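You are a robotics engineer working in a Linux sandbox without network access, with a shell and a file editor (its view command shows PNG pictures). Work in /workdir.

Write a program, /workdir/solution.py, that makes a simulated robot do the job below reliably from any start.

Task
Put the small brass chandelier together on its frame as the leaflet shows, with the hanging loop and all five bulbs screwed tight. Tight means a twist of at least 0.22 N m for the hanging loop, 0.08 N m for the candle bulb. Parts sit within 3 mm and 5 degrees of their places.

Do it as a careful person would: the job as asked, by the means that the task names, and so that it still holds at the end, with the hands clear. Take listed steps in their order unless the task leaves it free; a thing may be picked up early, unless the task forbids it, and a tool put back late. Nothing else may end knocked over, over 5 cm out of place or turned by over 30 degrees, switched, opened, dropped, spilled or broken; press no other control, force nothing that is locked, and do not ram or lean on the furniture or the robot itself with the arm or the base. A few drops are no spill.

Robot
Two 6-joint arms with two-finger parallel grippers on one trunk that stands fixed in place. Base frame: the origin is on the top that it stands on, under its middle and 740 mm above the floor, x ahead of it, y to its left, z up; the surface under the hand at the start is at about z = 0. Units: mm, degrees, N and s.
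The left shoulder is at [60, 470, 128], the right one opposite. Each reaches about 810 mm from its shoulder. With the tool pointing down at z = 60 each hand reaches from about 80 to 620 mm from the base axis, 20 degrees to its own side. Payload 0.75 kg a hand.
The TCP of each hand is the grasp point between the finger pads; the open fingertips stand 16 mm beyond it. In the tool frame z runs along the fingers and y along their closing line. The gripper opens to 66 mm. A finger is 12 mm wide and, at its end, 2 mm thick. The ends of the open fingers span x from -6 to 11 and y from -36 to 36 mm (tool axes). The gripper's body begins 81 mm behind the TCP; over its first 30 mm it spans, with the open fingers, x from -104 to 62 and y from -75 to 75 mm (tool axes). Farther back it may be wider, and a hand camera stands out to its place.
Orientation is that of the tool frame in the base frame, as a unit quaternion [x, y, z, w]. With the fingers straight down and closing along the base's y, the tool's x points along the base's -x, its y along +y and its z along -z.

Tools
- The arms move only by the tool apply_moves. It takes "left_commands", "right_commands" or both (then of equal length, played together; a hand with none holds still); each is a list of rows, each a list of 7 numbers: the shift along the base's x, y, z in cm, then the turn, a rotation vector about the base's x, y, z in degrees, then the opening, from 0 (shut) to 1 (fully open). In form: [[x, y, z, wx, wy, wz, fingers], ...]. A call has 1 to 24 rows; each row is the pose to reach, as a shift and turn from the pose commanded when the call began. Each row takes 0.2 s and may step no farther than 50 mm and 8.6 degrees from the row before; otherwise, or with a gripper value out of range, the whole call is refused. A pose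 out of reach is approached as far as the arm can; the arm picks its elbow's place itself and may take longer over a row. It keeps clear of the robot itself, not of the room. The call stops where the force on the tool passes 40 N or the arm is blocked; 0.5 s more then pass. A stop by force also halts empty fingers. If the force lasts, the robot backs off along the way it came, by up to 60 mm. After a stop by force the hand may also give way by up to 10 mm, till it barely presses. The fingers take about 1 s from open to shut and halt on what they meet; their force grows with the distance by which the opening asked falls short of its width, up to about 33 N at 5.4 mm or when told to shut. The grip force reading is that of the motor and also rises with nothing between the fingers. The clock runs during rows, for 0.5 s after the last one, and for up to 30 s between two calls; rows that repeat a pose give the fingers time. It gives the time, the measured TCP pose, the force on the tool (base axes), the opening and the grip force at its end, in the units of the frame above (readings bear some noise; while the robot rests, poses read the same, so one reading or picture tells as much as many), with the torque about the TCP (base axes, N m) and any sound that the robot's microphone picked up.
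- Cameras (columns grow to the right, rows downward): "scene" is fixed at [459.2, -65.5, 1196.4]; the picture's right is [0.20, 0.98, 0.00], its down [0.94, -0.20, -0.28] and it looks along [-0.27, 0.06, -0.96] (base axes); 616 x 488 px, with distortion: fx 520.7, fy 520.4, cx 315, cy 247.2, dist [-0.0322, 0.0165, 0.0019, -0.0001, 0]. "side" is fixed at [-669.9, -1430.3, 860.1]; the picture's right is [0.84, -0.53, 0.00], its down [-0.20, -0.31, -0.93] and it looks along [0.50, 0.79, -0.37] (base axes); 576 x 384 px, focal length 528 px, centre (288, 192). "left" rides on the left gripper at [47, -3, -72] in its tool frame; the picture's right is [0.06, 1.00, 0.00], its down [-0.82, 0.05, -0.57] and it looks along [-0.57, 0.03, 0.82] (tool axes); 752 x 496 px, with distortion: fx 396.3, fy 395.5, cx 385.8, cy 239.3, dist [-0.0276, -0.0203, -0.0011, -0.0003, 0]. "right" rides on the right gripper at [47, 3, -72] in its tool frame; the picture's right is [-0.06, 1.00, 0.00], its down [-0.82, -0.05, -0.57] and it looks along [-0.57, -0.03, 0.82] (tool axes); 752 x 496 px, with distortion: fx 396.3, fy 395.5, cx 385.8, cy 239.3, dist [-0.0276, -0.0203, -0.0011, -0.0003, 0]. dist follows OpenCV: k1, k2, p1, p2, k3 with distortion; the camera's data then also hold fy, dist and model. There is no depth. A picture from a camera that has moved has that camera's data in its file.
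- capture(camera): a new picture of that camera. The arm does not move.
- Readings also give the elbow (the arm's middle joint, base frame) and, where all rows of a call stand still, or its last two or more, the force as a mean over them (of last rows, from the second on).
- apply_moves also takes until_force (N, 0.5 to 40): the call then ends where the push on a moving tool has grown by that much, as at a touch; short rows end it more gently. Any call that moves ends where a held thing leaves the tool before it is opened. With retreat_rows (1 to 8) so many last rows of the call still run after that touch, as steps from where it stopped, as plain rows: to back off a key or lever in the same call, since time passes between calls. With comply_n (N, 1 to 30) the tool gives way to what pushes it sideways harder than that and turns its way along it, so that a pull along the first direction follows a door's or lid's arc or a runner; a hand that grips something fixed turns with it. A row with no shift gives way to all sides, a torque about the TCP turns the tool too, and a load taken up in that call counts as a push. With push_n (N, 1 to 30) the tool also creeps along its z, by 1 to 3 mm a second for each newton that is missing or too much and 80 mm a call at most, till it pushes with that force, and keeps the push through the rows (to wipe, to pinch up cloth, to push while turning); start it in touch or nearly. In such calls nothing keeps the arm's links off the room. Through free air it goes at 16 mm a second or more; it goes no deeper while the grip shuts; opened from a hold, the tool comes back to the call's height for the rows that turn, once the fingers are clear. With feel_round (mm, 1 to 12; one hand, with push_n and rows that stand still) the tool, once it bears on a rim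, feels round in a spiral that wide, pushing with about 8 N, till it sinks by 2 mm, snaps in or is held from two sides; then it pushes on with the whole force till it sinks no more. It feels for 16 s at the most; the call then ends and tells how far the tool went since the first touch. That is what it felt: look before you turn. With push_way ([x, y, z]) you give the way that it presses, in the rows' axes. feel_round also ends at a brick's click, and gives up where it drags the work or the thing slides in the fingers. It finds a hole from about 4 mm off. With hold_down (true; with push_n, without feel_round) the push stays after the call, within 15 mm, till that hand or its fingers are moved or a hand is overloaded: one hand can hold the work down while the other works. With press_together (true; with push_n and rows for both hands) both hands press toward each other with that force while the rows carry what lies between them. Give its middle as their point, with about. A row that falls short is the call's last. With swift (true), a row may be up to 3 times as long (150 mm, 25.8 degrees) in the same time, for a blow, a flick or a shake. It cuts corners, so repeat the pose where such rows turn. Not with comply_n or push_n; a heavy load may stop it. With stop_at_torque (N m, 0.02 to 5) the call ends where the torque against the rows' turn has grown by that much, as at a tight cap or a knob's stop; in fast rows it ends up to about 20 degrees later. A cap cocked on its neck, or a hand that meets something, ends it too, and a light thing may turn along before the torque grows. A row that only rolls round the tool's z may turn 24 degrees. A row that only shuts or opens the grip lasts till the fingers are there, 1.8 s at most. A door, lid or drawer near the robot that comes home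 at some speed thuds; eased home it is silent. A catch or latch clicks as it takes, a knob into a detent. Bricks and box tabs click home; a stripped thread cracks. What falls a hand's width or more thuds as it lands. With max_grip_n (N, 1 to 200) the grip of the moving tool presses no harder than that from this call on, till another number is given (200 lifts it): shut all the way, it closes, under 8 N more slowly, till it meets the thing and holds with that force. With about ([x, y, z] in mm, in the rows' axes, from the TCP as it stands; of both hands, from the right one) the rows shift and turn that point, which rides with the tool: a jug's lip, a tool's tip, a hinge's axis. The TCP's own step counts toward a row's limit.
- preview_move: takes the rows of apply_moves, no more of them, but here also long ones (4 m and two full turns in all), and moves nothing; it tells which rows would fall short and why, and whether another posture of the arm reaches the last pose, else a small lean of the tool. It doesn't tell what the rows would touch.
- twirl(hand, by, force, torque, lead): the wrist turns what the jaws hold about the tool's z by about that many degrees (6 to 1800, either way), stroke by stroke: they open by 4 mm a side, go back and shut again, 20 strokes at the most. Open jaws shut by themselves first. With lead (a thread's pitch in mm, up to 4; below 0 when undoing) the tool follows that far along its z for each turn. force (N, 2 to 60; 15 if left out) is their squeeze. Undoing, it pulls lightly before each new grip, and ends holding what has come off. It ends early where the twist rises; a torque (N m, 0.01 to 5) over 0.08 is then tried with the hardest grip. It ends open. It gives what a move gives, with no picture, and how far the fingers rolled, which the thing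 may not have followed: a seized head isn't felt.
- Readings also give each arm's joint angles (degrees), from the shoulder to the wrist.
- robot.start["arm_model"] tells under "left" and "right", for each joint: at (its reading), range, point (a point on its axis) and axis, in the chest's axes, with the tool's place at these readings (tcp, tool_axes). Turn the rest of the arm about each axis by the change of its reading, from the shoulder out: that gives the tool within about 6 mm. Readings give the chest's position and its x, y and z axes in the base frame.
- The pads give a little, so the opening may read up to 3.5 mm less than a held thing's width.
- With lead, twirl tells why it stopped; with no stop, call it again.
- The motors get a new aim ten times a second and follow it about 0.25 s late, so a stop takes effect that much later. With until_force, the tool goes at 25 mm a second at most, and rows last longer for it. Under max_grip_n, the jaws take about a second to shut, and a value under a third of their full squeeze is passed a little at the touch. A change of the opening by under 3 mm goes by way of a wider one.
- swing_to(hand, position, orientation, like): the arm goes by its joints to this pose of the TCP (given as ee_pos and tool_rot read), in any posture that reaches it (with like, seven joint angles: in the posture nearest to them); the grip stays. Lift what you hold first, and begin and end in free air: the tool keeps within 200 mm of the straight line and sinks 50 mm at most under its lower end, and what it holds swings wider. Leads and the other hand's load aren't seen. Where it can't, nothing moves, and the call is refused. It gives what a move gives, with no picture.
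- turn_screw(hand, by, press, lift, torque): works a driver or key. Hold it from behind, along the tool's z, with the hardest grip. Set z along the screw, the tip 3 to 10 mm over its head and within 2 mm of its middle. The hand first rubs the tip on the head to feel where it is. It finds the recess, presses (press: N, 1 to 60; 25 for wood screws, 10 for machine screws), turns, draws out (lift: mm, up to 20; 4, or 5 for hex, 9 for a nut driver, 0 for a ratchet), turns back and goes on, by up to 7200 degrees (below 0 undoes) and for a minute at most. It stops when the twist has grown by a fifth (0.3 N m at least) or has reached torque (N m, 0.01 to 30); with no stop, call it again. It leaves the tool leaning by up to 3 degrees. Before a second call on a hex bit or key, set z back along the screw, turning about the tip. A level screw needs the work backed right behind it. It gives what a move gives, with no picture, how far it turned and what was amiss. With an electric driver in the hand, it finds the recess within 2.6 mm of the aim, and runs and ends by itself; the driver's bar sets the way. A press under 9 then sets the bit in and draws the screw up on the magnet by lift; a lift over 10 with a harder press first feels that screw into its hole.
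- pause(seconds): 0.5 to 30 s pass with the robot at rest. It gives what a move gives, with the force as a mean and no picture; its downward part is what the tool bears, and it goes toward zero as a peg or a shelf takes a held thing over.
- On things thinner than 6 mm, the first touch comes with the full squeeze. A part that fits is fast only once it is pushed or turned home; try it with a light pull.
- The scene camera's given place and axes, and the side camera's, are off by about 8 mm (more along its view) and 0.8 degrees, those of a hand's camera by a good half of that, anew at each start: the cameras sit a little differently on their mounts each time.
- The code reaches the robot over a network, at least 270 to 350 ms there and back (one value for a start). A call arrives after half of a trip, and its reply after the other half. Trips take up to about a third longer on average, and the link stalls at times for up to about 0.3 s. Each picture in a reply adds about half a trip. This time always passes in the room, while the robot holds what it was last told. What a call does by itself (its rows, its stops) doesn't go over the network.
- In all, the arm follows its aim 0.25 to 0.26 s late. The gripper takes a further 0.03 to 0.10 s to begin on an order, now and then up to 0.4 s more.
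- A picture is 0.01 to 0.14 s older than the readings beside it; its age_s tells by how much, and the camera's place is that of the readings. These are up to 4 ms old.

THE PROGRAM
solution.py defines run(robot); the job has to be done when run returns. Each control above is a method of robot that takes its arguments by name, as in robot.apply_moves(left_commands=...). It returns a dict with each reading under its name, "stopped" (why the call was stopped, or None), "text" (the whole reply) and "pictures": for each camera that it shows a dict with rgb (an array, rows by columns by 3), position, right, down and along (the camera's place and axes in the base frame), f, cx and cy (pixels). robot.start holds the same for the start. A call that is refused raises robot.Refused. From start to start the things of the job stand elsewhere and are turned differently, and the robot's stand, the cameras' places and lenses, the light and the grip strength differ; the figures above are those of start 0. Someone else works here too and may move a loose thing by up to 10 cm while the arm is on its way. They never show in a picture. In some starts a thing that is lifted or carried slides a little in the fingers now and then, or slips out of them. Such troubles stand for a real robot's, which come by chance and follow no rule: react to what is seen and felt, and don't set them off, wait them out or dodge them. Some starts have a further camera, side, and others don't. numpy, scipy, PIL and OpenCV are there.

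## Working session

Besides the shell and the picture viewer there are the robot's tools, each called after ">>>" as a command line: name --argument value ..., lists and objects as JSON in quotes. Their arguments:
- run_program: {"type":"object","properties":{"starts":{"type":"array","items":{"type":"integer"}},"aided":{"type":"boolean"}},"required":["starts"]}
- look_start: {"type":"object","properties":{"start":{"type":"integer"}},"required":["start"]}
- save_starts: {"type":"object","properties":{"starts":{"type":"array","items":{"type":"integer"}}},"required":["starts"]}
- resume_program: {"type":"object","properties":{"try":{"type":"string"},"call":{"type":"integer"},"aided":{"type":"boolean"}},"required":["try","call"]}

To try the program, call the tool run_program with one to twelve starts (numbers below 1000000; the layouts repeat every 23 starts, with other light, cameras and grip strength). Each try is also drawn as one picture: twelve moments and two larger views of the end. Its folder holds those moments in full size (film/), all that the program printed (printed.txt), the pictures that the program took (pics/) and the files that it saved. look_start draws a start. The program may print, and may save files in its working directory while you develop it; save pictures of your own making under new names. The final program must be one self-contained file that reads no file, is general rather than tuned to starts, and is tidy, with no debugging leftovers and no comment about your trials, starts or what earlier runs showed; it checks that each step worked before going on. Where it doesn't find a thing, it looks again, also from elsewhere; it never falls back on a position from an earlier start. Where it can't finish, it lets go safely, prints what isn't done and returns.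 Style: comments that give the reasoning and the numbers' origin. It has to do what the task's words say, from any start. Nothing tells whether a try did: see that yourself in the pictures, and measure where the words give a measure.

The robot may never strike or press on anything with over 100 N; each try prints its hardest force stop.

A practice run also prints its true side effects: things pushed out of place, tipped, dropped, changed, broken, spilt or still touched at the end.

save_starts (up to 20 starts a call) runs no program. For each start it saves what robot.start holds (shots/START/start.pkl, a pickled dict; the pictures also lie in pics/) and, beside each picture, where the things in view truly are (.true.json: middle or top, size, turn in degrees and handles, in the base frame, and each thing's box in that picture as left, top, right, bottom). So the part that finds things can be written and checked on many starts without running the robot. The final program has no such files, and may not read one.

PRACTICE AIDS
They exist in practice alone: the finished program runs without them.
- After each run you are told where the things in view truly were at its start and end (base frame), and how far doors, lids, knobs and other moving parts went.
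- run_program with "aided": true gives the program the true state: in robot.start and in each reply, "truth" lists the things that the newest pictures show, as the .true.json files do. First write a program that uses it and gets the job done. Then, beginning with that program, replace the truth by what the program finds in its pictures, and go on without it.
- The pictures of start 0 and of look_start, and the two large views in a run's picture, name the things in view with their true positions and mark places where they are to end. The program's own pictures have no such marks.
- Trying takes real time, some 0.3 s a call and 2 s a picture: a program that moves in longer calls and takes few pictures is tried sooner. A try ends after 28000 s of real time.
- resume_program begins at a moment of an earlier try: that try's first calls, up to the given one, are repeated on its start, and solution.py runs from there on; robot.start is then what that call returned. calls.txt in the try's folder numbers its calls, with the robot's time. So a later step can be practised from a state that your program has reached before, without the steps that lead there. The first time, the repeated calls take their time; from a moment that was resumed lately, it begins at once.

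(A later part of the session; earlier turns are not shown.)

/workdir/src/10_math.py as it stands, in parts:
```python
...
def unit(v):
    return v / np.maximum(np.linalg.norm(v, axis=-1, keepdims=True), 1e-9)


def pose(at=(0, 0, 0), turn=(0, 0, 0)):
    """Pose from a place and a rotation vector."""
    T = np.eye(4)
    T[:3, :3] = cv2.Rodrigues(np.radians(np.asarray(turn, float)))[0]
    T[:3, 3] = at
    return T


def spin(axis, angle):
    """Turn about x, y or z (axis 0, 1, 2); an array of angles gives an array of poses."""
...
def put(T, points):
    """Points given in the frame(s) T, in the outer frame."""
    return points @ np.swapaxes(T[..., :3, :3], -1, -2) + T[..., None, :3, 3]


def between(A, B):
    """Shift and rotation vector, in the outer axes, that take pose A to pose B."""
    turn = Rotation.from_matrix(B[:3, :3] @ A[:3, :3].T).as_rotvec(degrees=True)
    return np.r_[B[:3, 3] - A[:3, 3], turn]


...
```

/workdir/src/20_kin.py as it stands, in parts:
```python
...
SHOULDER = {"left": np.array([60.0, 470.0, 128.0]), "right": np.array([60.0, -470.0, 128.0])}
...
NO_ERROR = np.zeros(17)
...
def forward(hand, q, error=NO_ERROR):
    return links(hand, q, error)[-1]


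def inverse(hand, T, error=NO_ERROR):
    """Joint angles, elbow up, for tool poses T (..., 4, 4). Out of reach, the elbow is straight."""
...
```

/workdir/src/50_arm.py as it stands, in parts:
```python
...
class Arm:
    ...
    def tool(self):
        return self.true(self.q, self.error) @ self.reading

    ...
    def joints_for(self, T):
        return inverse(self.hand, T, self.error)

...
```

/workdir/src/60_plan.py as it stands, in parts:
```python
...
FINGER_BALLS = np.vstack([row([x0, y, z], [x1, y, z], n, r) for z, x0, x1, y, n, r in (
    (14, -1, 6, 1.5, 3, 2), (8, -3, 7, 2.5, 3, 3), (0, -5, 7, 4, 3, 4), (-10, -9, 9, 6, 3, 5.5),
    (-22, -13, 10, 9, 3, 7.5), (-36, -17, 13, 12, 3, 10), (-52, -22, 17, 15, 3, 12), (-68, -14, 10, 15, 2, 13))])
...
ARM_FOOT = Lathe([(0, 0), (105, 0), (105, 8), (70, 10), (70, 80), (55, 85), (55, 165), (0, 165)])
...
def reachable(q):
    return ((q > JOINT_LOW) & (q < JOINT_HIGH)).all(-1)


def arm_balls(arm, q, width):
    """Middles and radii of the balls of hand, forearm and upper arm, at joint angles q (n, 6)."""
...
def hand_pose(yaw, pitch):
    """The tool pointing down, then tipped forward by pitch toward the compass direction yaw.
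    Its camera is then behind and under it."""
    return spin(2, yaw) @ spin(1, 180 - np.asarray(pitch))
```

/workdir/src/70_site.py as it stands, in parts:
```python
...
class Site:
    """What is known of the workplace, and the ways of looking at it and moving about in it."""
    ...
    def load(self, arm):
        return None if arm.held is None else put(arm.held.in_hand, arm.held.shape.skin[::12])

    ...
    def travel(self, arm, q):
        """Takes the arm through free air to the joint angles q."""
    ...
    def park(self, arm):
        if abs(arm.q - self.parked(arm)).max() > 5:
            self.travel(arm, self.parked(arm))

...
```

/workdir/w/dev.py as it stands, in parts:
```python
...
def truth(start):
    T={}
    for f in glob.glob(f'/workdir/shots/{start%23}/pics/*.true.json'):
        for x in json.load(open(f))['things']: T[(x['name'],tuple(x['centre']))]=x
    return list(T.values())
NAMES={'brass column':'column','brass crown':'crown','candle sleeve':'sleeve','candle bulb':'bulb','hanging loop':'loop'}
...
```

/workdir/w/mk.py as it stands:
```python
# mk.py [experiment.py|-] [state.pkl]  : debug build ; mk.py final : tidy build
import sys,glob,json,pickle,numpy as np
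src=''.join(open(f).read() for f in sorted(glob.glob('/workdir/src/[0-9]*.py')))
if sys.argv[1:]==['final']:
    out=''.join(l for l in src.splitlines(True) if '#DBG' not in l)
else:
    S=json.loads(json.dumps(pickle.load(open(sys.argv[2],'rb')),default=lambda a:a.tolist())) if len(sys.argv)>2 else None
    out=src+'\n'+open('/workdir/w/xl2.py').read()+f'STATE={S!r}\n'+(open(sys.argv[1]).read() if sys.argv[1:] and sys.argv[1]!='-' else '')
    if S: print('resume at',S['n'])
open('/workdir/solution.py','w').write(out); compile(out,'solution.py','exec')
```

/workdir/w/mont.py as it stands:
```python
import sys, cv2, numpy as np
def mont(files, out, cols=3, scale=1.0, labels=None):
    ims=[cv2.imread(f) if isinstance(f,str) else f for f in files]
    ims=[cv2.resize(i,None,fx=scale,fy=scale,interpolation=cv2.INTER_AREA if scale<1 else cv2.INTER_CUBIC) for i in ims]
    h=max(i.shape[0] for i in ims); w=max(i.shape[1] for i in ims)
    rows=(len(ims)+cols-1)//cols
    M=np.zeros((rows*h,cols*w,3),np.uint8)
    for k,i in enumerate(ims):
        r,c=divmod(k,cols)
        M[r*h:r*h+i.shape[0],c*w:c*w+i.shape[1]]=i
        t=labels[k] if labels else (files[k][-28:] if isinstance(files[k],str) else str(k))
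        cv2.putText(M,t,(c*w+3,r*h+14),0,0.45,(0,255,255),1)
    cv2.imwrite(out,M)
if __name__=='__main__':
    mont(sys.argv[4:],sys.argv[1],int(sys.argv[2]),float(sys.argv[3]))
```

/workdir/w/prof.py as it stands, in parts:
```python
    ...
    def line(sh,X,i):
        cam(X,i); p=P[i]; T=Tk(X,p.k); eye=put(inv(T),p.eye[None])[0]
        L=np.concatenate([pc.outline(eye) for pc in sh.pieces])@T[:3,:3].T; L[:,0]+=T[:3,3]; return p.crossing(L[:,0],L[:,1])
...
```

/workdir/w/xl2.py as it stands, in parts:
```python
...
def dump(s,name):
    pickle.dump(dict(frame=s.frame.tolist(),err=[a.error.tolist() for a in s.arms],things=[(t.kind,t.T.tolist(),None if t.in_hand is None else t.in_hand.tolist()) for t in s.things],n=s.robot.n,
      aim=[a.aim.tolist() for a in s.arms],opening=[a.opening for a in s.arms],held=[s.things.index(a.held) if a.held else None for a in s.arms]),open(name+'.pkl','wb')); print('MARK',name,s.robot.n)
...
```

```bash
cd /workdir; export OMP_NUM_THREADS=1; cat > /tmp/t6.py <<'E'
import sys,re,collections; sys.path.insert(0,'/workdir/w')
from dev import *
from scipy.optimize import differential_evolution, minimize
data=pickle.load(open('/tmp/prev.pkl','rb'))
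class A: hand='left'; error=NO_ERROR
G=0; c=SHOULDER['left']*[1,1,0]
bad=np.array([Q[k] for grp,Q,k,why,s in data if grp==G and k is not None and 'body' in why])
ok=np.vstack([Q[:k][-4:] for grp,Q,k,why,_ in data if grp==G and (k is None or k>0)])
n=2*len(FINGER_BALLS)
for w in (46,66):
  for z0 in (-20,0,10,20,40):
    def f(q):
        (P,r),_,(U,ru)=arm_balls(A,q,w); d=np.linalg.norm(P-c-[0,0,z0],axis=2)-r
        du=(np.linalg.norm(P[:,:,None]-U[:,None],axis=-1)-r[:,None]-ru).min((1,2))
        return np.c_[d[:,:n].min(1),d[:,n:].min(1),du]
    B,O=f(bad),f(ok)
    print(w,z0,'bad',np.quantile(B[:,:2].min(1),[.05,.5,.9,.97,1]),'ok',np.quantile(O[:,:2].min(1),[0,.01,.05,.2]))
z0=10; w=46; B,O=f(bad),f(ok); k=np.argsort(-B[:,:2].min(1))[:15]; print(np.c_[B[k],bad[k]].round(0))
k=np.argsort(O[:,:2].min(1))[:15]; print(np.c_[O[k],ok[k]].round(0))
E
python3 /tmp/t6.py
```

```text
46 -20 bad [128.8  146.75 155.73 162.18 204.25] ok [ 98.86 126.72 143.88 157.48]
46 0 bad [117.13 135.21 144.03 149.46 185.95] ok [ 94.89 122.05 134.55 146.37]
46 10 bad [108.63 129.98 138.99 144.34 176.94] ok [ 94.4  117.27 129.55 141.03]
46 20 bad [ 99.78 125.12 134.62 139.2  168.04] ok [ 94.96 111.09 123.5  135.79]
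46 40 bad [ 88.55 116.03 127.12 131.52 150.64] ok [ 82.91 100.16 111.79 126.53]
66 -20 bad [122.87 142.18 151.25 158.26 204.14] ok [ 94.13 126.52 139.47 152.57]
66 0 bad [113.34 129.4  138.63 142.71 186.13] ok [ 89.97 120.47 130.12 141.57]
66 10 bad [106.18 124.14 132.61 136.1  177.29] ok [ 89.47 114.91 125.51 136.35]
66 20 bad [ 99.64 118.92 127.98 131.19 168.57] ok [ 90.06 109.8  120.26 131.61]
66 40 bad [ 84.47 111.08 119.76 123.27 151.6 ] ok [ 82.91  96.33 108.14 122.25]
[[ 177.  223.   38.    5.  -56.  142.  -22.  114.   93.]
 [ 169.  180.   34. -141.  -45.  150.   36.  106.   42.]
 [ 161.  218.   43.    2.  -39.  141.  -16.  108.   95.]
 [ 145.  153.   85.  -43.  -26.  150.   -9.   56.   94.]
 [ 145.  178.   85.   -9.  -11.  142.  -28.   88.  -19.]
 [ 144.  193.   29. -138.  -66.  151.   23.   96.   77.]
 [ 144.  180.   71.  -56.  -34.  147.    9.   70.  -94.]
 [ 143.  152.   85.  -20.  -25.  151.    5.   56.  -97.]
 [ 142.  149.   83.  -60.   -4.  146.   33.   72. -127.]
 [ 141.  154.   87. -139.   -5.  145.   31.   78.   25.]
 [ 141.  160.   55.  -54.  -32.  151.  -29.   77.  120.]
 [ 141.  178.   70.  -53.  -34.  147.    4.   69. -108.]
 [ 140.  167.   83.  -22.  -13.  145.  -23.   72.  111.]
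 [ 140.  160.   23.  -96.  -55.  156.   30.   86. -104.]
 [ 139.  170.   73.  -75.  -18.  146.   25.   75. -110.]]
[[  94.  160.  114.  -82.   19.  137.   14.   81.    6.]
 [ 102.  168.  117.  -81.   18.  136.   13.   82.    6.]
 [ 158.  105.   76.   13.  -47.  164.  -54.   54.  -79.]
 [ 107.  166.  103.  -12.    8.  139.   -1.   80.   -0.]
 [ 110.  177.  121.  -80.   17.  135.   13.   82.    6.]
 [ 111.  169.  108.  -17.   10.  137.    2.   80.    1.]
 [ 114.  148.  100.  -92.   -4.  146.   -3.   67.   -4.]
 [ 116.  173.  107.  -13.    7.  137.   -1.   80.   -0.]
 [ 116.  144.   82.  -84.   12.  141.   23.   74. -163.]
 [ 127.  116.   70.  -45.  -55.  163.   -3.   56.   11.]
 [ 149.  117.   64.  -73.  -72.  167.   -3.   47.    5.]
 [ 117.  174.  102.  -58.    2.  139.    1.   79.    1.]
 [ 144.  117.   86.  -87.  -36.  161.   40.   48.   87.]
 [ 163.  118.   79.   11.  -46.  162.  -52.   55.  -76.]
 [ 118.  183.   51. -129.  -29.  146.   18.   90. -138.]]
```

```bash
cd /workdir; export OMP_NUM_THREADS=1; cat > /tmp/t7.py <<'E'
import sys; sys.path.insert(0,'/workdir/w')
from dev import *
for s in range(23):
    L=[]
    for t in truth(s):
        if t['name'] in NAMES:
            c=np.array(t['centre']); d=min(np.hypot(*(c-S)[:2]) for S in SHOULDER.values()); dm=np.hypot(*c[:2])
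            if abs(c[1])<540 and (d<200 or dm<190): L.append(f"{NAMES[t['name']]} {c[:2].round(0)} d={d:.0f} m={dm:.0f}")
    print(s,L)
E
python3 /tmp/t7.py
cat > /tmp/t6.py <<'E'
import sys,re,collections; sys.path.insert(0,'/workdir/w')
from dev import *
from scipy.optimize import differential_evolution, minimize
data=pickle.load(open('/tmp/prev.pkl','rb'))
G=0; c=SHOULDER['left']*[1,1,0]
bad=np.array([Q[k] for grp,Q,k,why,s in data if grp==G and k is not None and 'body' in why])
ok=np.vstack([Q[:k][-2:] for grp,Q,k,why,_ in data if grp==G and (k is None or k>0)])
TB,TO=forward('left',bad),forward('left',ok)
rng=np.random.default_rng(0)
def g(x,T):
    z0,z1=x[:2]; H=x[2:].reshape(-1,4); H=np.vstack([H,H*[1,-1,1,1]])
    P=put(T,H[:,:3])-c; dz=P[...,2]-np.clip(P[...,2],z0,z0+abs(z1))
    return (np.sqrt(P[...,0]**2+P[...,1]**2+dz**2)-H[:,3]).min(1)
def cost(x): return np.logaddexp(0,(g(x,TB)+1).clip(None,15)/2).sum()+np.logaddexp(0,-(g(x,TO)+1).clip(-15)/2).sum()
for K in (1,2,3):
    best=None
    for it in range(12):
        x=np.r_[rng.uniform(0,60),rng.uniform(0,80),np.c_[rng.normal(size=K)*30,rng.uniform(0,60,K),rng.uniform(-130,0,K),rng.uniform(100,150,K)].ravel()]
        r=minimize(cost,x,method='BFGS')
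        if best is None or r.fun<best.fun: best=r
    x=best.x; print(K,round(best.fun),x.round(0),'bad max',np.sort(g(x,TB))[-6:],'ok min',np.sort(g(x,TO))[:6])
E
python3 /tmp/t6.py
```

```text
0 ['sleeve [223. 453.] d=164 m=505', 'sleeve [135. 310.] d=177 m=338']
1 ['sleeve [127. 283.] d=199 m=310', 'sleeve [142. 363.] d=135 m=390']
2 ['loop [187. 468.] d=127 m=504', 'bulb [  74. -140.] d=330 m=158']
3 ['sleeve [248. 440.] d=190 m=505', 'sleeve [ 87. 135.] d=336 m=161']
4 ['sleeve [201. 436.] d=145 m=480', 'sleeve [ 57. 282.] d=188 m=288']
5 ['sleeve [ 46. 299.] d=172 m=303', 'sleeve [156. 363.] d=144 m=395', 'loop [231. 441.] d=173 m=498']
6 ['sleeve [127. 339.] d=147 m=362', 'sleeve [191. 328.] d=193 m=380', 'bulb [ 230. -397.] d=185 m=459']
7 ['sleeve [158. 296.] d=200 m=336']
8 ['sleeve [ 95. 312.] d=162 m=326', 'bulb [ 101. -280.] d=194 m=298']
9 ['sleeve [213. 428.] d=159 m=478', 'sleeve [132. 328.] d=159 m=354']
10 ['sleeve [124. 324.] d=159 m=347']
11 []
12 ['sleeve [184. 364.] d=163 m=408', 'sleeve [132. 306.] d=179 m=333']
13 ['sleeve [114. 285.] d=193 m=307', 'bulb [ 187. -329.] d=190 m=378']
14 ['sleeve [ 89. 329.] d=144 m=341', 'sleeve [ 58. 274.] d=196 m=280']
15 ['sleeve [ 38. 347.] d=125 m=349', 'loop [249. 420.] d=196 m=488', 'bulb [  65. -173.] d=297 m=185', 'bulb [ 124. -291.] d=190 m=316']
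16 ['sleeve [ 81. 313.] d=158 m=323', 'bulb [ 207. -337.] d=198 m=395']
17 ['sleeve [ 64. 335.] d=135 m=341', 'sleeve [150. 313.] d=181 m=347', 'sleeve [ 62. 166.] d=304 m=177', 'sleeve [164. 384.] d=135 m=418', 'loop [253. 431.] d=197 m=500', 'bulb [ 205. -340.] d=195 m=397']
18 ['sleeve [155. 307.] d=189 m=344', 'loop [233. 472.] d=173 m=526']
19 ['sleeve [145. 347.] d=150 m=376']
20 ['sleeve [119. 358.] d=127 m=377', 'sleeve [ 76. 144.] d=326 m=163', 'sleeve [188. 349.] d=176 m=396', 'loop [231. 438.] d=174 m=495']
21 ['sleeve [185. 413.] d=137 m=453', 'sleeve [ 84. 314.] d=158 m=325', 'loop [247. 447.] d=188 m=511']
22 ['sleeve [110. 333.] d=146 m=351']
1 400 [ 18.   7.  -1.  31. -37. 154.] bad max [28.5  32.73 35.94 36.09 44.11 54.94] ok min [-17.68 -16.5  -12.44 -12.36 -11.6  -11.07]
2 329 [  14.   10.    1.   35.  -24.  144.  -12.    6. -127.  197.] bad max [13.   14.74 16.51 30.29 42.84 54.4 ] ok min [-21.18 -17.14 -12.9  -12.28 -10.73  -9.79]
3 300 [  10.   16.    9.   48.  -24.  133.  -11.   14.    7.  131.  -12.    7. -128.  195.] bad max [10.94 12.43 12.83 33.99 34.64 51.26] ok min [-16.95 -11.87 -11.1   -9.49  -8.72  -8.58]
```

```bash
cd /workdir; cat > w/x12.py <<'E'
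def xrun(robot):
    s=Site(robot); L,R=s.arms; s.floor=200; s.park(R); s.park(L)
    s.travel(L,L.joints_for(pose([240,300,250])@hand_pose(-40,0)))
    rng=np.random.default_rng(int(L.tool[0,3]*1000)); out=[]; t0=_time.time()
    while len(out)<1000:
        a=np.radians(rng.uniform(-115,15)); z=rng.uniform(15,60) if rng.random()<.6 else rng.uniform(60,200)
        r=np.linspace(225,90,19); O=hand_pose(rng.uniform(-180,180),rng.uniform(-65,65)); op=rng.choice([.36,.7,1.])
        T=np.array([pose([60+x*np.cos(a),470+x*np.sin(a),z])@O for x in r]); q=inverse('left',T)
        if not reachable(q[:12]).all() or abs(np.diff(q,axis=0)).max()>20: continue
        Q=np.vstack([L.aim+(q[0]-L.aim)*np.linspace(0,1,7)[1:-1,None],q]); S=forward('left',L.aim)
        rows=[[*map(float,d[:3]/10),*map(float,d[3:]),float(op)] for d in [between(S,U) for U in forward('left',Q)]]
        try: r=robot.r.preview_move(left_commands=rows)
        except robot.Refused as e: print(e); continue
        out.append((Q,op,r['text']))
        if len(out)<3: print({k:v for k,v in r.items()})
    pickle.dump(out,open('prev.pkl','wb'))
E
python3 w/mk.py w/x12.py
```

```text
(no output)
```

>>> run_program --starts '[0]'

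```text
start 0: the program ran to its end; ended at 351 s after 1003 calls; force stops 0; side effects: none; picture: runs/027_start0/film.png
truly, at the start (base frame, mm): brass column middle [379.0, 128.0, 41.0], turned -98.0 degrees; brass crown middle [371.0, 381.0, 12.0], turned -87.0 degrees; candle sleeve middle [223.0, 453.0, 29.0], turned -75.0 degrees; candle sleeve middle [67.0, 191.0, 29.0], turned -119.0 degrees; candle sleeve middle [190.0, 303.0, 29.0], turned -53.0 degrees; candle sleeve middle [135.0, 310.0, 29.0], turned -106.0 degrees; candle sleeve middle [297.0, 242.0, 29.0], turned -117.0 degrees; hanging loop middle [313.0, 314.0, 27.0], turned -109.0 degrees; candle bulb middle [291.0, -203.0, 52.0], turned -110.0 degrees; candle bulb middle [269.0, -265.0, 52.0], turned -110.0 degrees; candle bulb middle [247.0, -328.0, 52.0], turned -110.0 degrees; candle bulb middle [342.0, -256.0, 52.0], turned -110.0 degrees; candle bulb middle [320.0, -319.0, 52.0], turned -110.0 degrees; bulb holder middle [300.0, -276.0, 11.0], turned -110.0 degrees; leaflet middle [547.0, -286.0, 133.0], turned -90.0 degrees
truly, at the end (base frame, mm): brass column middle [379.0, 128.0, 41.0], turned -98.0 degrees; brass crown middle [371.0, 381.0, 12.0], turned -87.0 degrees; candle sleeve middle [223.0, 453.0, 29.0], turned -75.0 degrees; candle sleeve middle [67.0, 191.0, 29.0], turned -119.0 degrees; candle sleeve middle [190.0, 303.0, 29.0], turned -53.0 degrees; candle sleeve middle [135.0, 310.0, 29.0], turned -106.0 degrees; candle sleeve middle [297.0, 242.0, 29.0], turned -117.0 degrees; hanging loop middle [313.0, 314.0, 27.0], turned -109.0 degrees; candle bulb middle [291.0, -203.0, 52.0], turned -110.0 degrees; candle bulb middle [269.0,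 -265.0, 52.0], turned -110.0 degrees; candle bulb middle [247.0, -328.0, 52.0], turned -110.0 degrees; candle bulb middle [342.0, -256.0, 52.0], turned -110.0 degrees; candle bulb middle [320.0, -319.0, 52.0], turned -110.0 degrees; bulb holder middle [300.0, -276.0, 11.0], turned -110.0 degrees; leaflet middle [547.0, -286.0, 133.0], turned -90.0 degrees
{'stopped': None, 'text': "left hand would fall short: row 14, 15, 16, 17, 18, 19, 20, 21, 22, 23, 24 (row 14: the arm would meet the robot's body; short by 4.0 mm and 0.0 degrees; no clear posture reaches the last pose from here)", 'left hand would fall short': "row 14, 15, 16, 17, 18, 19, 20, 21, 22, 23, 24 (row 14: the arm would meet the robot's body; short by 4.0 mm and 0.0 degrees; no clear posture reaches the last pose from here)", 'pictures': {}}
{'stopped': None, 'text': "left hand would fall short: row 15, 16, 17, 18, 19, 20, 21, 22, 23, 24 (row 15: the arm would meet the robot's body; short by 7.0 mm and 0.0 degrees; no clear posture reaches the last pose from here)", 'left hand would fall short': "row 15, 16, 17, 18, 19, 20, 21, 22, 23, 24 (row 15: the arm would meet the robot's body; short by 7.0 mm and 0.0 degrees; no clear posture reaches the last pose from here)", 'pictures': {}}
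cpu 8 calls 3
```

```bash
cd /workdir; export OMP_NUM_THREADS=1; cat > /tmp/t8.py <<'E'
import sys,re,collections; sys.path.insert(0,'/workdir/w')
from dev import *
from scipy.optimize import minimize
out=pickle.load(open('runs/027_start0/prev.pkl','rb'))
C=collections.Counter(); D=[]
for Q,op,t in out:
    m=re.search(r'\(row (\d+): ([^;]*); short by ([\d.]+) mm and ([\d.]+)',t)
    C[m.group(2) if m else t[:30]]+=1
    if m and 'body' in m.group(2) and int(m.group(1))>6:
        k=int(m.group(1))-1; sh=float(m.group(3)); D.append((Q[k]+(Q[k-1]-Q[k])*sh/7.5,op,sh,float(m.group(4))))
    elif m and 'body' in m.group(2): C['early']+=1
print(C,len(D)); q=np.array([d[0] for d in D]); op=np.array([d[1] for d in D])
print(collections.Counter((d[2],d[3]) for d in D))
pickle.dump((q,op),open('/tmp/bound.pkl','wb'))
T=forward('left',q); c=SHOULDER['left']*[1,1,0]; rng=np.random.default_rng(0)
def seg(P,a,b):
    t=np.clip(((P-a)@(b-a))/((b-a)@(b-a)+1e-9),0,1); return np.linalg.norm(P-a-t[...,None]*(b-a),axis=-1)
def g(x,w=True):
    a,b=x[:3],x[3:6]; H=x[7:].reshape(-1,4); H=np.vstack([H,H*[1,-1,1,1]])
    H=np.tile(H,(len(q),1,1)); K=H.shape[1]//2; H[:,0,1]+=x[6]*op; H[:,K,1]-=x[6]*op
    P=put(T,H[...,:3])-c
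    return seg(P,a,b)-H[...,3]
for K in (1,2,3):
    best=None
    for it in range(10):
        x=np.r_[rng.normal(size=6)*20+[0,0,20,0,0,20],10,np.c_[rng.normal(size=K)*30,rng.uniform(0,60,K),np.linspace(-10,-130,K),rng.uniform(100,170,K)].ravel()]
        r=least_squares(lambda x:g(x).min(1),x,loss='cauchy',f_scale=3,max_nfev=60)
        if best is None or r.cost<best.cost: best=r
    x=best.x; print(K,round(best.cost),x.round(0),np.quantile(g(x).min(1),[0,.01,.05,.25,.5,.75,.95,.99,1]))
E
python3 /tmp/t8.py
```

```text
Counter({"the arm would meet the robot's body": 764, 'every row is in reach': 187, 'joint 6 at its end (1 is at the shoulder)': 47, 'early': 10, 'joint 5 at its end (1 is at the shoulder)': 2}) 754
Counter({(4.0, 0.0): 123, (7.0, 0.0): 111, (5.0, 0.0): 104, (8.0, 0.0): 99, (9.0, 0.0): 90, (10.0, 0.0): 89, (6.0, 0.0): 87, (3.0, 0.0): 24, (11.0, 0.0): 23, (8.0, 2.0): 1, (9.0, 2.0): 1, (8.0, 1.0): 1, (7.0, 1.0): 1})
1 5687 [-21.  -4.  55.  14.  -6.  32.  -2.  -1.  24. -54. 152.] [-25.94 -20.59 -13.97  -4.38   0.5    6.5   22.35  35.77  48.47]
2 4383 [ 30. -15.  49. -18. -27.  53.  -4.   3.  38.  -8. 101.  -4.  33. -82. 130.] [-27.45 -23.24 -11.2   -3.13   0.25   4.25  20.63  45.73  57.01]
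3 4240 [ 31. -17.  49. -19. -29.  53.   1. -23.  59. -35.  84.   3.  36.  -9. 100.  -2.  36. -86. 127.] [-27.42 -22.55 -11.21  -2.84   0.25   3.73  21.83  46.09  59.55]
```

```bash
cd /workdir; export OMP_NUM_THREADS=1; cat > /tmp/t9.py <<'E'
import sys,re,collections; sys.path.insert(0,'/workdir/w')
from dev import *
q,op=pickle.load(open('/tmp/bound.pkl','rb')); T=forward('left',q); c=SHOULDER['left']*[1,1,0]
sets={'tcp':[[0,0,0]],'tips':None,'z-50':[[0,0,-50]],'z-100':[[0,0,-100]],'rail':[[0,62,-94],[0,-62,-94]],'bracket':[[-90,0,-116]],'cam':[[47,0,-72]],'wrist':[[0,0,-200]]}
ims=[]
for name,p in sets.items():
    im=np.full((400,330,3),255,np.uint8); im2=np.full((400,330,3),255,np.uint8)
    for i in range(len(q)):
        pp=np.array(p if p else [[0,33*op[i],16],[0,-33*op[i],16]],float); P=put(T[i],pp)-c
        for x,y,z in P:
            a=np.degrees(np.arctan2(y,x)); col=tuple(int(v) for v in cv2.applyColorMap(np.uint8([[np.clip((a+120)*1.8,0,255)]]),cv2.COLORMAP_JET)[0,0])
            cv2.circle(im,(int(np.hypot(x,y)),int(380-z)),1,col,-1)
    for r,z in ARM_FOOT.wall: cv2.circle(im,(int(r),int(380-z)),1,(0,0,0),-1)
    cv2.putText(im,name,(5,20),0,.6,(0,0,0)); ims.append(im)
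cv2.imwrite('/tmp/a.png',np.vstack([np.hstack(ims[:4]),np.hstack(ims[4:])]))
E
python3 /tmp/t9.py
```

```text
(no output)
```

View /tmp/a.png

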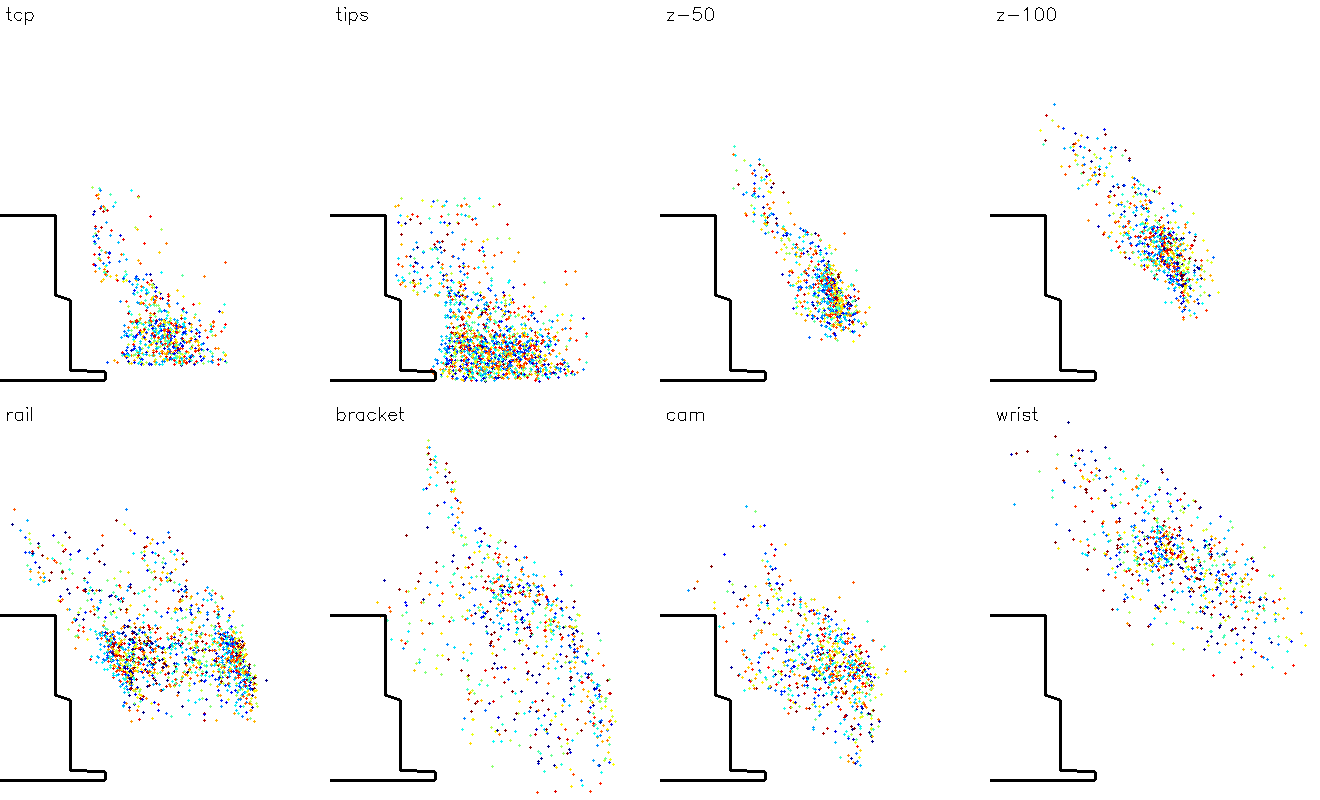

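```bash
cd /workdir; export OMP_NUM_THREADS=1; cat > /tmp/t8.py <<'E'
import sys,re,collections; sys.path.insert(0,'/workdir/w')
from dev import *
q,op=pickle.load(open('/tmp/bound.pkl','rb'))
T=forward('left',q); c=SHOULDER['left']*[1,1,0]; rng=np.random.default_rng(0)
def g(x):
    H=x[5:].reshape(-1,4); H=np.vstack([H,H*[1,-1,1,1]])
    H=np.tile(H,(len(q),1,1)); K=H.shape[1]//2; H[:,0,1]+=x[4]*op; H[:,K,1]-=x[4]*op
    P=put(spin(2,x[3]),put(T,H[...,:3])-c)
    return np.linalg.norm((abs(P)-x[:3]).clip(0),axis=-1)-H[...,3]
for K in (1,2,3,4):
    best=None
    for it in range(10):
        x=np.r_[np.array([100,100,80,0])+rng.normal(size=4)*[15,15,15,10],10,np.c_[rng.normal(size=K)*30,rng.uniform(0,60,K),np.linspace(-10,-130,K),rng.uniform(20,60,K)].ravel()]
        r=least_squares(lambda x:g(x).min(1),x,loss='cauchy',f_scale=3,max_nfev=60)
        if best is None or r.cost<best.cost: best=r
    x=best.x; print(K,round(best.cost),x.round(0),np.quantile(g(x).min(1),[0,.01,.05,.25,.5,.75,.95,.99,1]))
E
python3 /tmp/t8.py
```

```text
1 0 [199. 189. 235.  43.   2. -10.  41. -25.   0.] [-0. -0. -0. -0. -0. -0. -0. -0. -0.]
2 0 [ 195.  189.  242.   15.   20.  -22.   33.  -41.    0.    2.   27. -195.   -0.] [-0. -0. -0. -0. -0. -0. -0. -0.  0.]
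3 0 [ 165.  140.  192.  -13.    1.   20.   51.   17.   -0.  -19.   65.  -97.   -0.    2.   -0. -131.   -0.] [0. 0. 0. 0. 0. 0. 0. 0. 0.]
4 0 [152. 158. 205. -28. -21. -29.  13.  23.   0.  44.  88. -57.   0. -49.  60. -70.   0.  67. -62. -59. -34.] [-0. -0. -0. -0. -0. -0. -0. -0. -0.]
```

```bash
cd /workdir; export OMP_NUM_THREADS=1; sed -i 's/return np.linalg.norm((abs(P)-x\[:3\]).clip(0),axis=-1)-H\[...,3\]/return np.linalg.norm((abs(P)-x[:3]).clip(0),axis=-1)+(abs(P)-x[:3]).max(-1).clip(None,0)-H[...,3]/' /tmp/t8.py; python3 /tmp/t8.py
```

```text
1 5637 [-36. -47.   9. -51.  -1.  -1.  23. -56. 226.] [-26.58 -21.68 -15.63  -5.     0.12   5.69  20.15  27.63  47.51]
2 4312 [ 23.  19.  50. -11.  -4.   3.  39. -11. 105.  -5.  35. -83. 132.] [-27.72 -22.94 -11.99  -3.35   0.18   4.1   17.55  43.56  55.79]
3 4058 [ 25.  21.  52. -11.  -4.   2.  38.  -9. 102.  24.  58. -45.  90.  -7.  35. -85. 130.] [-28.36 -24.45 -13.06  -3.06   0.15   3.17  16.57  43.32  54.5 ]
4 3997 [  24.   20.   52.  -11.   -4.    1.   38.  -11.  105.   20.  -53.  -48.   98.  -44.    0. -107.  124.   -7.  -54.  -86.  115.] [-28.59 -24.97 -11.62  -3.04   0.13   3.22  17.15  44.58  52.27]
```

```bash
cd /workdir; export OMP_NUM_THREADS=1; cat > /tmp/t9.py <<'E'
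import sys,re,collections; sys.path.insert(0,'/workdir/w')
from dev import *
q,op=pickle.load(open('/tmp/bound.pkl','rb')); T=forward('left',q); c=SHOULDER['left']*[1,1,0]
x=np.array([23,19,50,-11,-4,3,39,-11,105,-5,35,-83,132.])
H=x[5:].reshape(-1,4); H=np.vstack([H,H*[1,-1,1,1]]); P=put(T,H[:,:3])-c
d=np.linalg.norm((abs(put(spin(2,-11),P))-x[:3]).clip(0),axis=-1)-H[:,3]; res=d.min(1)
w=unit(c+[0,0,40]-put(T,np.array([[0,0,-50.]]))[:,0]); wt=np.einsum('nij,ni->nj',T[:,:3,:3],w)
tcp=T[:,:3,3]-c; az=np.degrees(np.arctan2(tcp[:,1],tcp[:,0]))
F={'az':az,'z':tcp[:,2],'dir roll':np.degrees(np.arctan2(wt[:,1],wt[:,0])),'dir z':wt[:,2],'q2':q[:,1],'q3':q[:,2],'q4':q[:,3],'q5':q[:,4]}
ims=[]
for name,f in F.items():
    im=np.full((330,330,3),255,np.uint8); cv2.line(im,(0,220),(330,220),(200,200,200))
    for a,b,k in zip(f,res,d.argmin(1)): cv2.circle(im,(int(10+310*(a-f.min())/np.ptp(f)),int(220-3.5*b)),1,[(255,0,0),(0,0,255)][k%2],-1)
    cv2.putText(im,f'{name} {f.min():.1f}..{f.max():.1f}',(5,20),0,.6,(0,0,0)); ims.append(im)
cv2.imwrite('/tmp/a.png',np.vstack([np.hstack(ims[:4]),np.hstack(ims[4:])]))
E
python3 /tmp/t9.py
```

```text
(no output)
```

View /tmp/a.png

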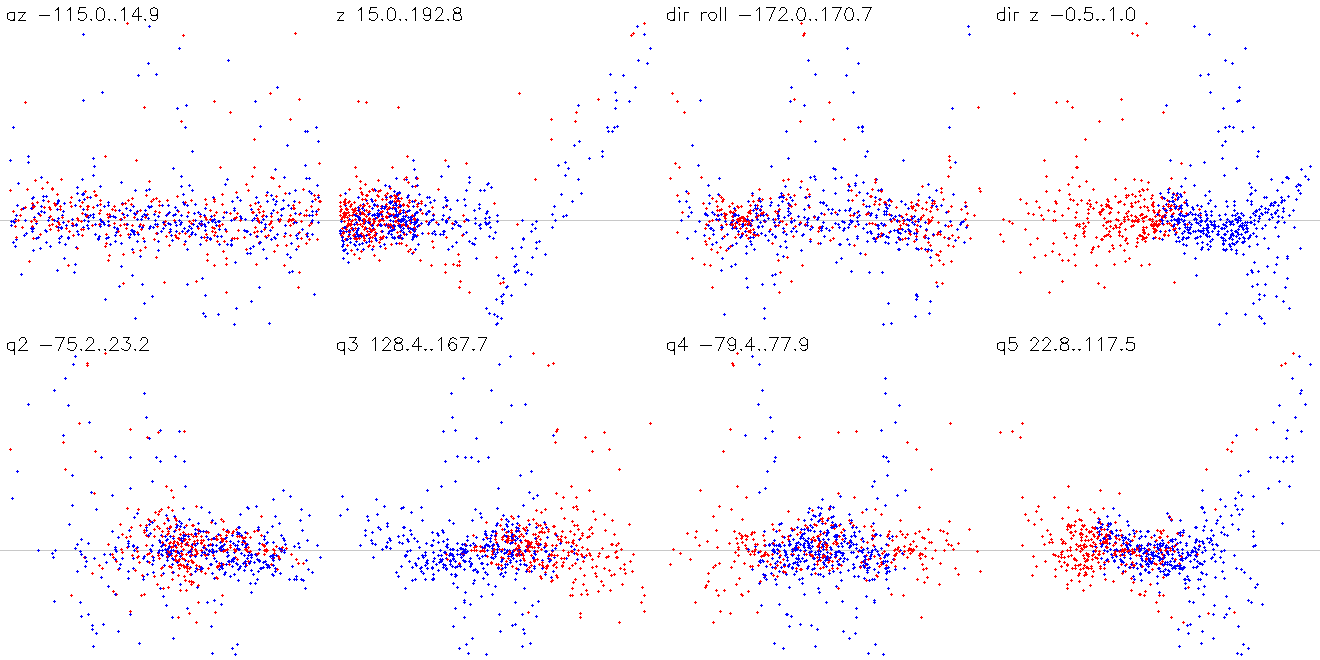

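```bash
cd /workdir; export OMP_NUM_THREADS=1; cat > /tmp/t8.py <<'E'
import sys,re,collections; sys.path.insert(0,'/workdir/w')
from dev import *
q,op=pickle.load(open('/tmp/bound.pkl','rb'))
T=forward('left',q); c=SHOULDER['left']*[1,1,0]; rng=np.random.default_rng(0)
def cyl(P,r,h):
    d=np.stack([np.hypot(P[...,0],P[...,1])-r,P[...,2]-h],-1); return np.linalg.norm(d.clip(0),axis=-1)+d.max(-1).clip(None,0)
def g(x):
    H=x[3:].reshape(-1,4); H=np.vstack([H,H*[1,-1,1,1]])
    P=put(T,H[...,:3])-c
    return np.minimum(cyl(P,x[0],x[1]),cyl(P,x[2],200))-H[...,3]
for K in (1,2,3,4):
    best=None
    for it in range(10):
        x=np.r_[np.array([100,80,50])+rng.normal(size=3)*10,np.c_[rng.normal(size=K)*20,rng.uniform(0,50,K),np.linspace(0,-110,K),rng.uniform(20,50,K)].ravel()]
        r=least_squares(lambda x:g(x).min(1),x,loss='cauchy',f_scale=3,max_nfev=60)
        if best is None or r.cost<best.cost: best=r
    x=best.x; print(K,round(best.cost),x.round(0),np.quantile(g(x).min(1),[0,.01,.05,.25,.5,.75,.95,.99,1]))
class A: hand='left'; error=NO_ERROR
n=2*len(FINGER_BALLS)
for w in (46,66):
  (P,r),_,_=arm_balls(A,q,w); P=P-c; idx=np.r_[np.zeros(n,int),np.ones(12,int),2*np.ones(4,int),3*np.ones(6,int)]
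  f=lambda x:(np.minimum(cyl(P,x[0],x[1]),cyl(P,x[2],200))-r-np.r_[0,x[3:]][idx]).min(1)
  x=least_squares(f,[110,90,70,0,0,0],loss='cauchy',f_scale=3).x; print(w,x.round(0),np.quantile(f(x),[0,.01,.05,.25,.5,.75,.95,.99,1]))
E
python3 /tmp/t8.py
```

```text
1 5512 [ 29.  44. -57.  -1.  25. -50. 130.] [-22.76 -18.49 -12.5   -4.56   0.51   6.25  20.08  28.3   52.67]
2 4171 [ 82.  70.  -6.   2.  34. -15.  53.  -3.  36. -80.  73.] [-17.78 -13.67 -10.43  -4.19  -0.06   3.9   12.57  22.28  43.44]
3 3934 [ 92.  74.   6.   0.  33.  -8.  40.  21.  57. -46.  28.  -6.  33. -80.  64.] [-19.75 -14.23 -10.63  -3.77  -0.11   3.65  11.95  21.15  40.22]
4 3897 [ 91.  73.   5.   1.  34.  -7.  40. -47.  17. -37.  18.  21.  57. -47.  29.  -5.  34. -80.  64.] [-19.62 -13.93 -10.58  -3.8   -0.04   3.47  11.89  21.46  41.33]
46 [ 121.   87.   47.  -11. -210.   -8.] [-33.51 -18.42 -12.53  -5.38  -0.62   3.66   8.51  20.35  43.21]
66 [ 115.   84.   42.   -7. -288.   -3.] [-26.55 -16.87 -11.25  -4.26  -0.37   2.9    9.42  21.62  45.55]
```

```bash
cd /workdir; grep -E "DONE|holder|leaflet|GRIP|stroke" runs/025_start0/printed.txt | cut -c1-200; grep -n "TEXT" runs/025_start19/printed.txt | head -8 | cut -c1-260; grep -E "holder|leaflet" runs/025_start19/printed.txt; python3 - <<'E'
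import sys; sys.path.insert(0,'/workdir/w')
from dev import *
L=pickle.load(open('runs/025_start19/log.pkl','rb'))
k=[i for i,l in enumerate(L) if 'out of reach' in l['r'].get('text','')][0]
for l in L[k-1:k+6]:
    r=l['r']; print(l['n'],l['name'],np.round(l['kw'].get('left_commands',[[0]])[-1],2),r.get('left_ee_pos'),r.get('stopped'))
print(L[k]['r']['text'])
E
```

```text
27 leaflet 0.29 [ 551.7 -281.6] -89.59 576 0.7 
58 holder [ 293.9 -270.7   -0.1] 725 0.38 
58 GRIP column left [382.1 131.   -0.4] yaw,pitch,placing (-30.0 30.0 17.15) score 28.97 
82 DONE column [ -0.6   0.2  -0.8  -0.2   0.2 -97.5] 
82 GRIP crown left [373.2 383.9  -0.1] yaw,pitch,placing (-127.5 35.0 21.5) score 35.47 
109 DONE crown [  0.7   1.1   0.5  -0.4  -0.2 -52.5] 
109 GRIP hanging loop left [315.2 316.3  -0. ] yaw,pitch,placing (-180 45.0 21.3) score 42.8 
138  stroke 165.0 left 15.0 45 
232 DONE hanging loop [ -0.3   0.5   0.1  -0.1  -0.1 -59.5] 
232 GRIP sleeve 1 right [ 70.3 193.   -0.1] yaw,pitch,placing (112.5 45.0 21.1) score 41.19 
253 DONE sleeve 1 [ -0.4  -1.3   0.2   0.1  -0.1 -45. ] 
253 GRIP sleeve 2 left [299.7 244.3  -0.1] yaw,pitch,placing (-150.0 45.0 21.02) score 42.52 
289 DONE sleeve 2 [ -0.3  -0.2  -0.4  -0.2  -0.1 157.5] 
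289 GRIP sleeve 3 left [192.3 305.4  -0. ] yaw,pitch,placing (-127.5 45.0 21.06) score 42.32 
316 DONE sleeve 3 [  0.1   1.8   0.2   0.1   0.1 -82.5] 
316 GRIP sleeve 4 left [137.6 311.9  -0.1] yaw,pitch,placing (15.0 45.0 21.09) score 41.82 
351 DONE sleeve 4 [  0.7   0.9   0.2  -0.2   0.1 -15. ] 
351 GRIP sleeve 5 left [224.7 455.3  -0.1] yaw,pitch,placing (75.0 45.0 21.08) score 41.34 
389 DONE sleeve 5 [  0.8   1.2   0.1  -0.2   0.2 -15. ] 
389 GRIP bulb 1 right [ 324.2 -316.3    8. ] yaw,pitch,placing (90.0 50.0 13.61) score 35.11 
417  stroke 180.0 left -22.5 10 
490 DONE bulb 1 [ -0.6   0.    0.6  -0.    0.1 -24.2] 
490 GRIP bulb 2 right [ 346.  -254.2    8. ] yaw,pitch,placing (90.0 45.0 16.2) score 37.7 
521  stroke 330.0 left 0.0 0 
565 DONE bulb 2 [  0.1   0.   -0.2   0.   -0.1 -76.2] 
565 GRIP bulb 3 right [ 294.7 -201.     7.9] yaw,pitch,placing (90.0 20.0 21.5) score 43.0 
594  stroke 150.0 right 142.5 20 
658 DONE bulb 3 [-0.1 -0.3  0.7 -0.  -0.2 74.1] 
658 GRIP bulb 4 right [ 272.7 -263.3    8. ] yaw,pitch,placing (-82.5 20.0 21.5) score 43.0 
686  stroke 322.5 right 52.5 0 
750 DONE bulb 4 [ 0.2 -0.1  0.   0.   0.  41.5] 
750 GRIP bulb 5 right [ 250.8 -325.5    8. ] yaw,pitch,placing (-90.0 20.0 21.5) score 43.0 
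780  stroke 330.0 right -30.0 0 
834 DONE bulb 5 [  0.3  -0.4  -0.   -0.1  -0.1 -41.8] 
46:  TEXT 103 the left tool went since the first touch: [2.8, 0.5, -34.8]
60:  TEXT 129 the left tool went since the first touch: [0.2, 0.6, -0.9]
114:  TEXT 262 the left tool went since the first touch: [2.6, 2.0, -57.9]
151:  TEXT 335 the left tool went since the first touch: [3.7, -0.3, -21.4]
158:  TEXT 346 left hand out of reach, approached as far as the arm can: row 2 (row 2: the arm would meet the robot's body; short by 7.0 mm and 0.0 degrees)
160:  TEXT 349 left hand out of reach, approached as far as the arm can: row 1 (row 1: the arm would meet the robot's body; short by 28.0 mm and 1.0 degrees)
161:  TEXT 351 left hand out of reach, approached as far as the arm can: row 1 (row 1: the arm would meet the robot's body; short by 26.0 mm and 1.0 degrees)
162:  TEXT 353 left hand out of reach, approached as far as the arm can: row 1 (row 1: the arm would meet the robot's body; short by 27.0 mm and 1.0 degrees)
26 leaflet 0.27 [ 558.8 -255.9] -89.58 664 0.42 
56 holder [ 280.8 -290.4   -0.5] 704 0.93 
345 capture [0] None None
346 apply_moves [ 3.34  1.83 -5.93 -0.14 -1.48  0.99  0.7 ] [105.7, 342.6, 84.5] None
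347 pause [0] [105.9, 342.9, 84.2] None
348 capture [0] None None
349 apply_moves [ 2.59  1.47 -4.51  1.   -1.68  0.6   0.7 ] [106.0, 343.1, 84.1] None
350 pause [0] [106.2, 343.4, 83.8] None
351 apply_moves [ 2.56  1.42 -4.47  0.9  -1.57  0.7   0.7 ] [106.2, 343.5, 83.7] None
time: 839.9
left_ee_pos: [105.7, 342.6, 84.5]
left_tool_rot: [-0.235, 0.907, 0.12, 0.329]
left_wrist_force: [0.1, 0.6, 1.3]
left_moment: [0.1, -0.02, 0.02]
left_grip_width: 46.1
left_grasp_force: 0.0
left_joint angles: [107.1, -13.8, 0.0, 145.2, -24.2, 83.5, 146.6]
left_elbow: [64.5, 483.2, 437.7]
left hand out of reach, approached as far as the arm can: row 2 (row 2: the arm would meet the robot's body; short by 7.0 mm and 0.0 degrees)
right_ee_pos: [229.2, -401.8, 343.8]
right_tool_rot: [-0.168, 0.96, 0.038, 0.22]
right_wrist_force: [-0.4, -0.2, -0.5]
right_moment: [-0.01, -0.01, -0.02]
right_grip_width: 66.0
right_grasp_force: 0.1
right_joint angles: [24.0, -44.8, 0.0, 106.8, -1.9, 92.3, 3.7]
right_elbow: [-95.6, -538.8, 381.2]
left joints allow a turn about the tool's z of: [20.0, -20.0]
chest position: [0.0, 0.0, 128.1]
chest axes: [[1.0, 0.0, 0.0], [0.0, 1.0, 0.0], [0.0, 0.0, 1.0]]
```

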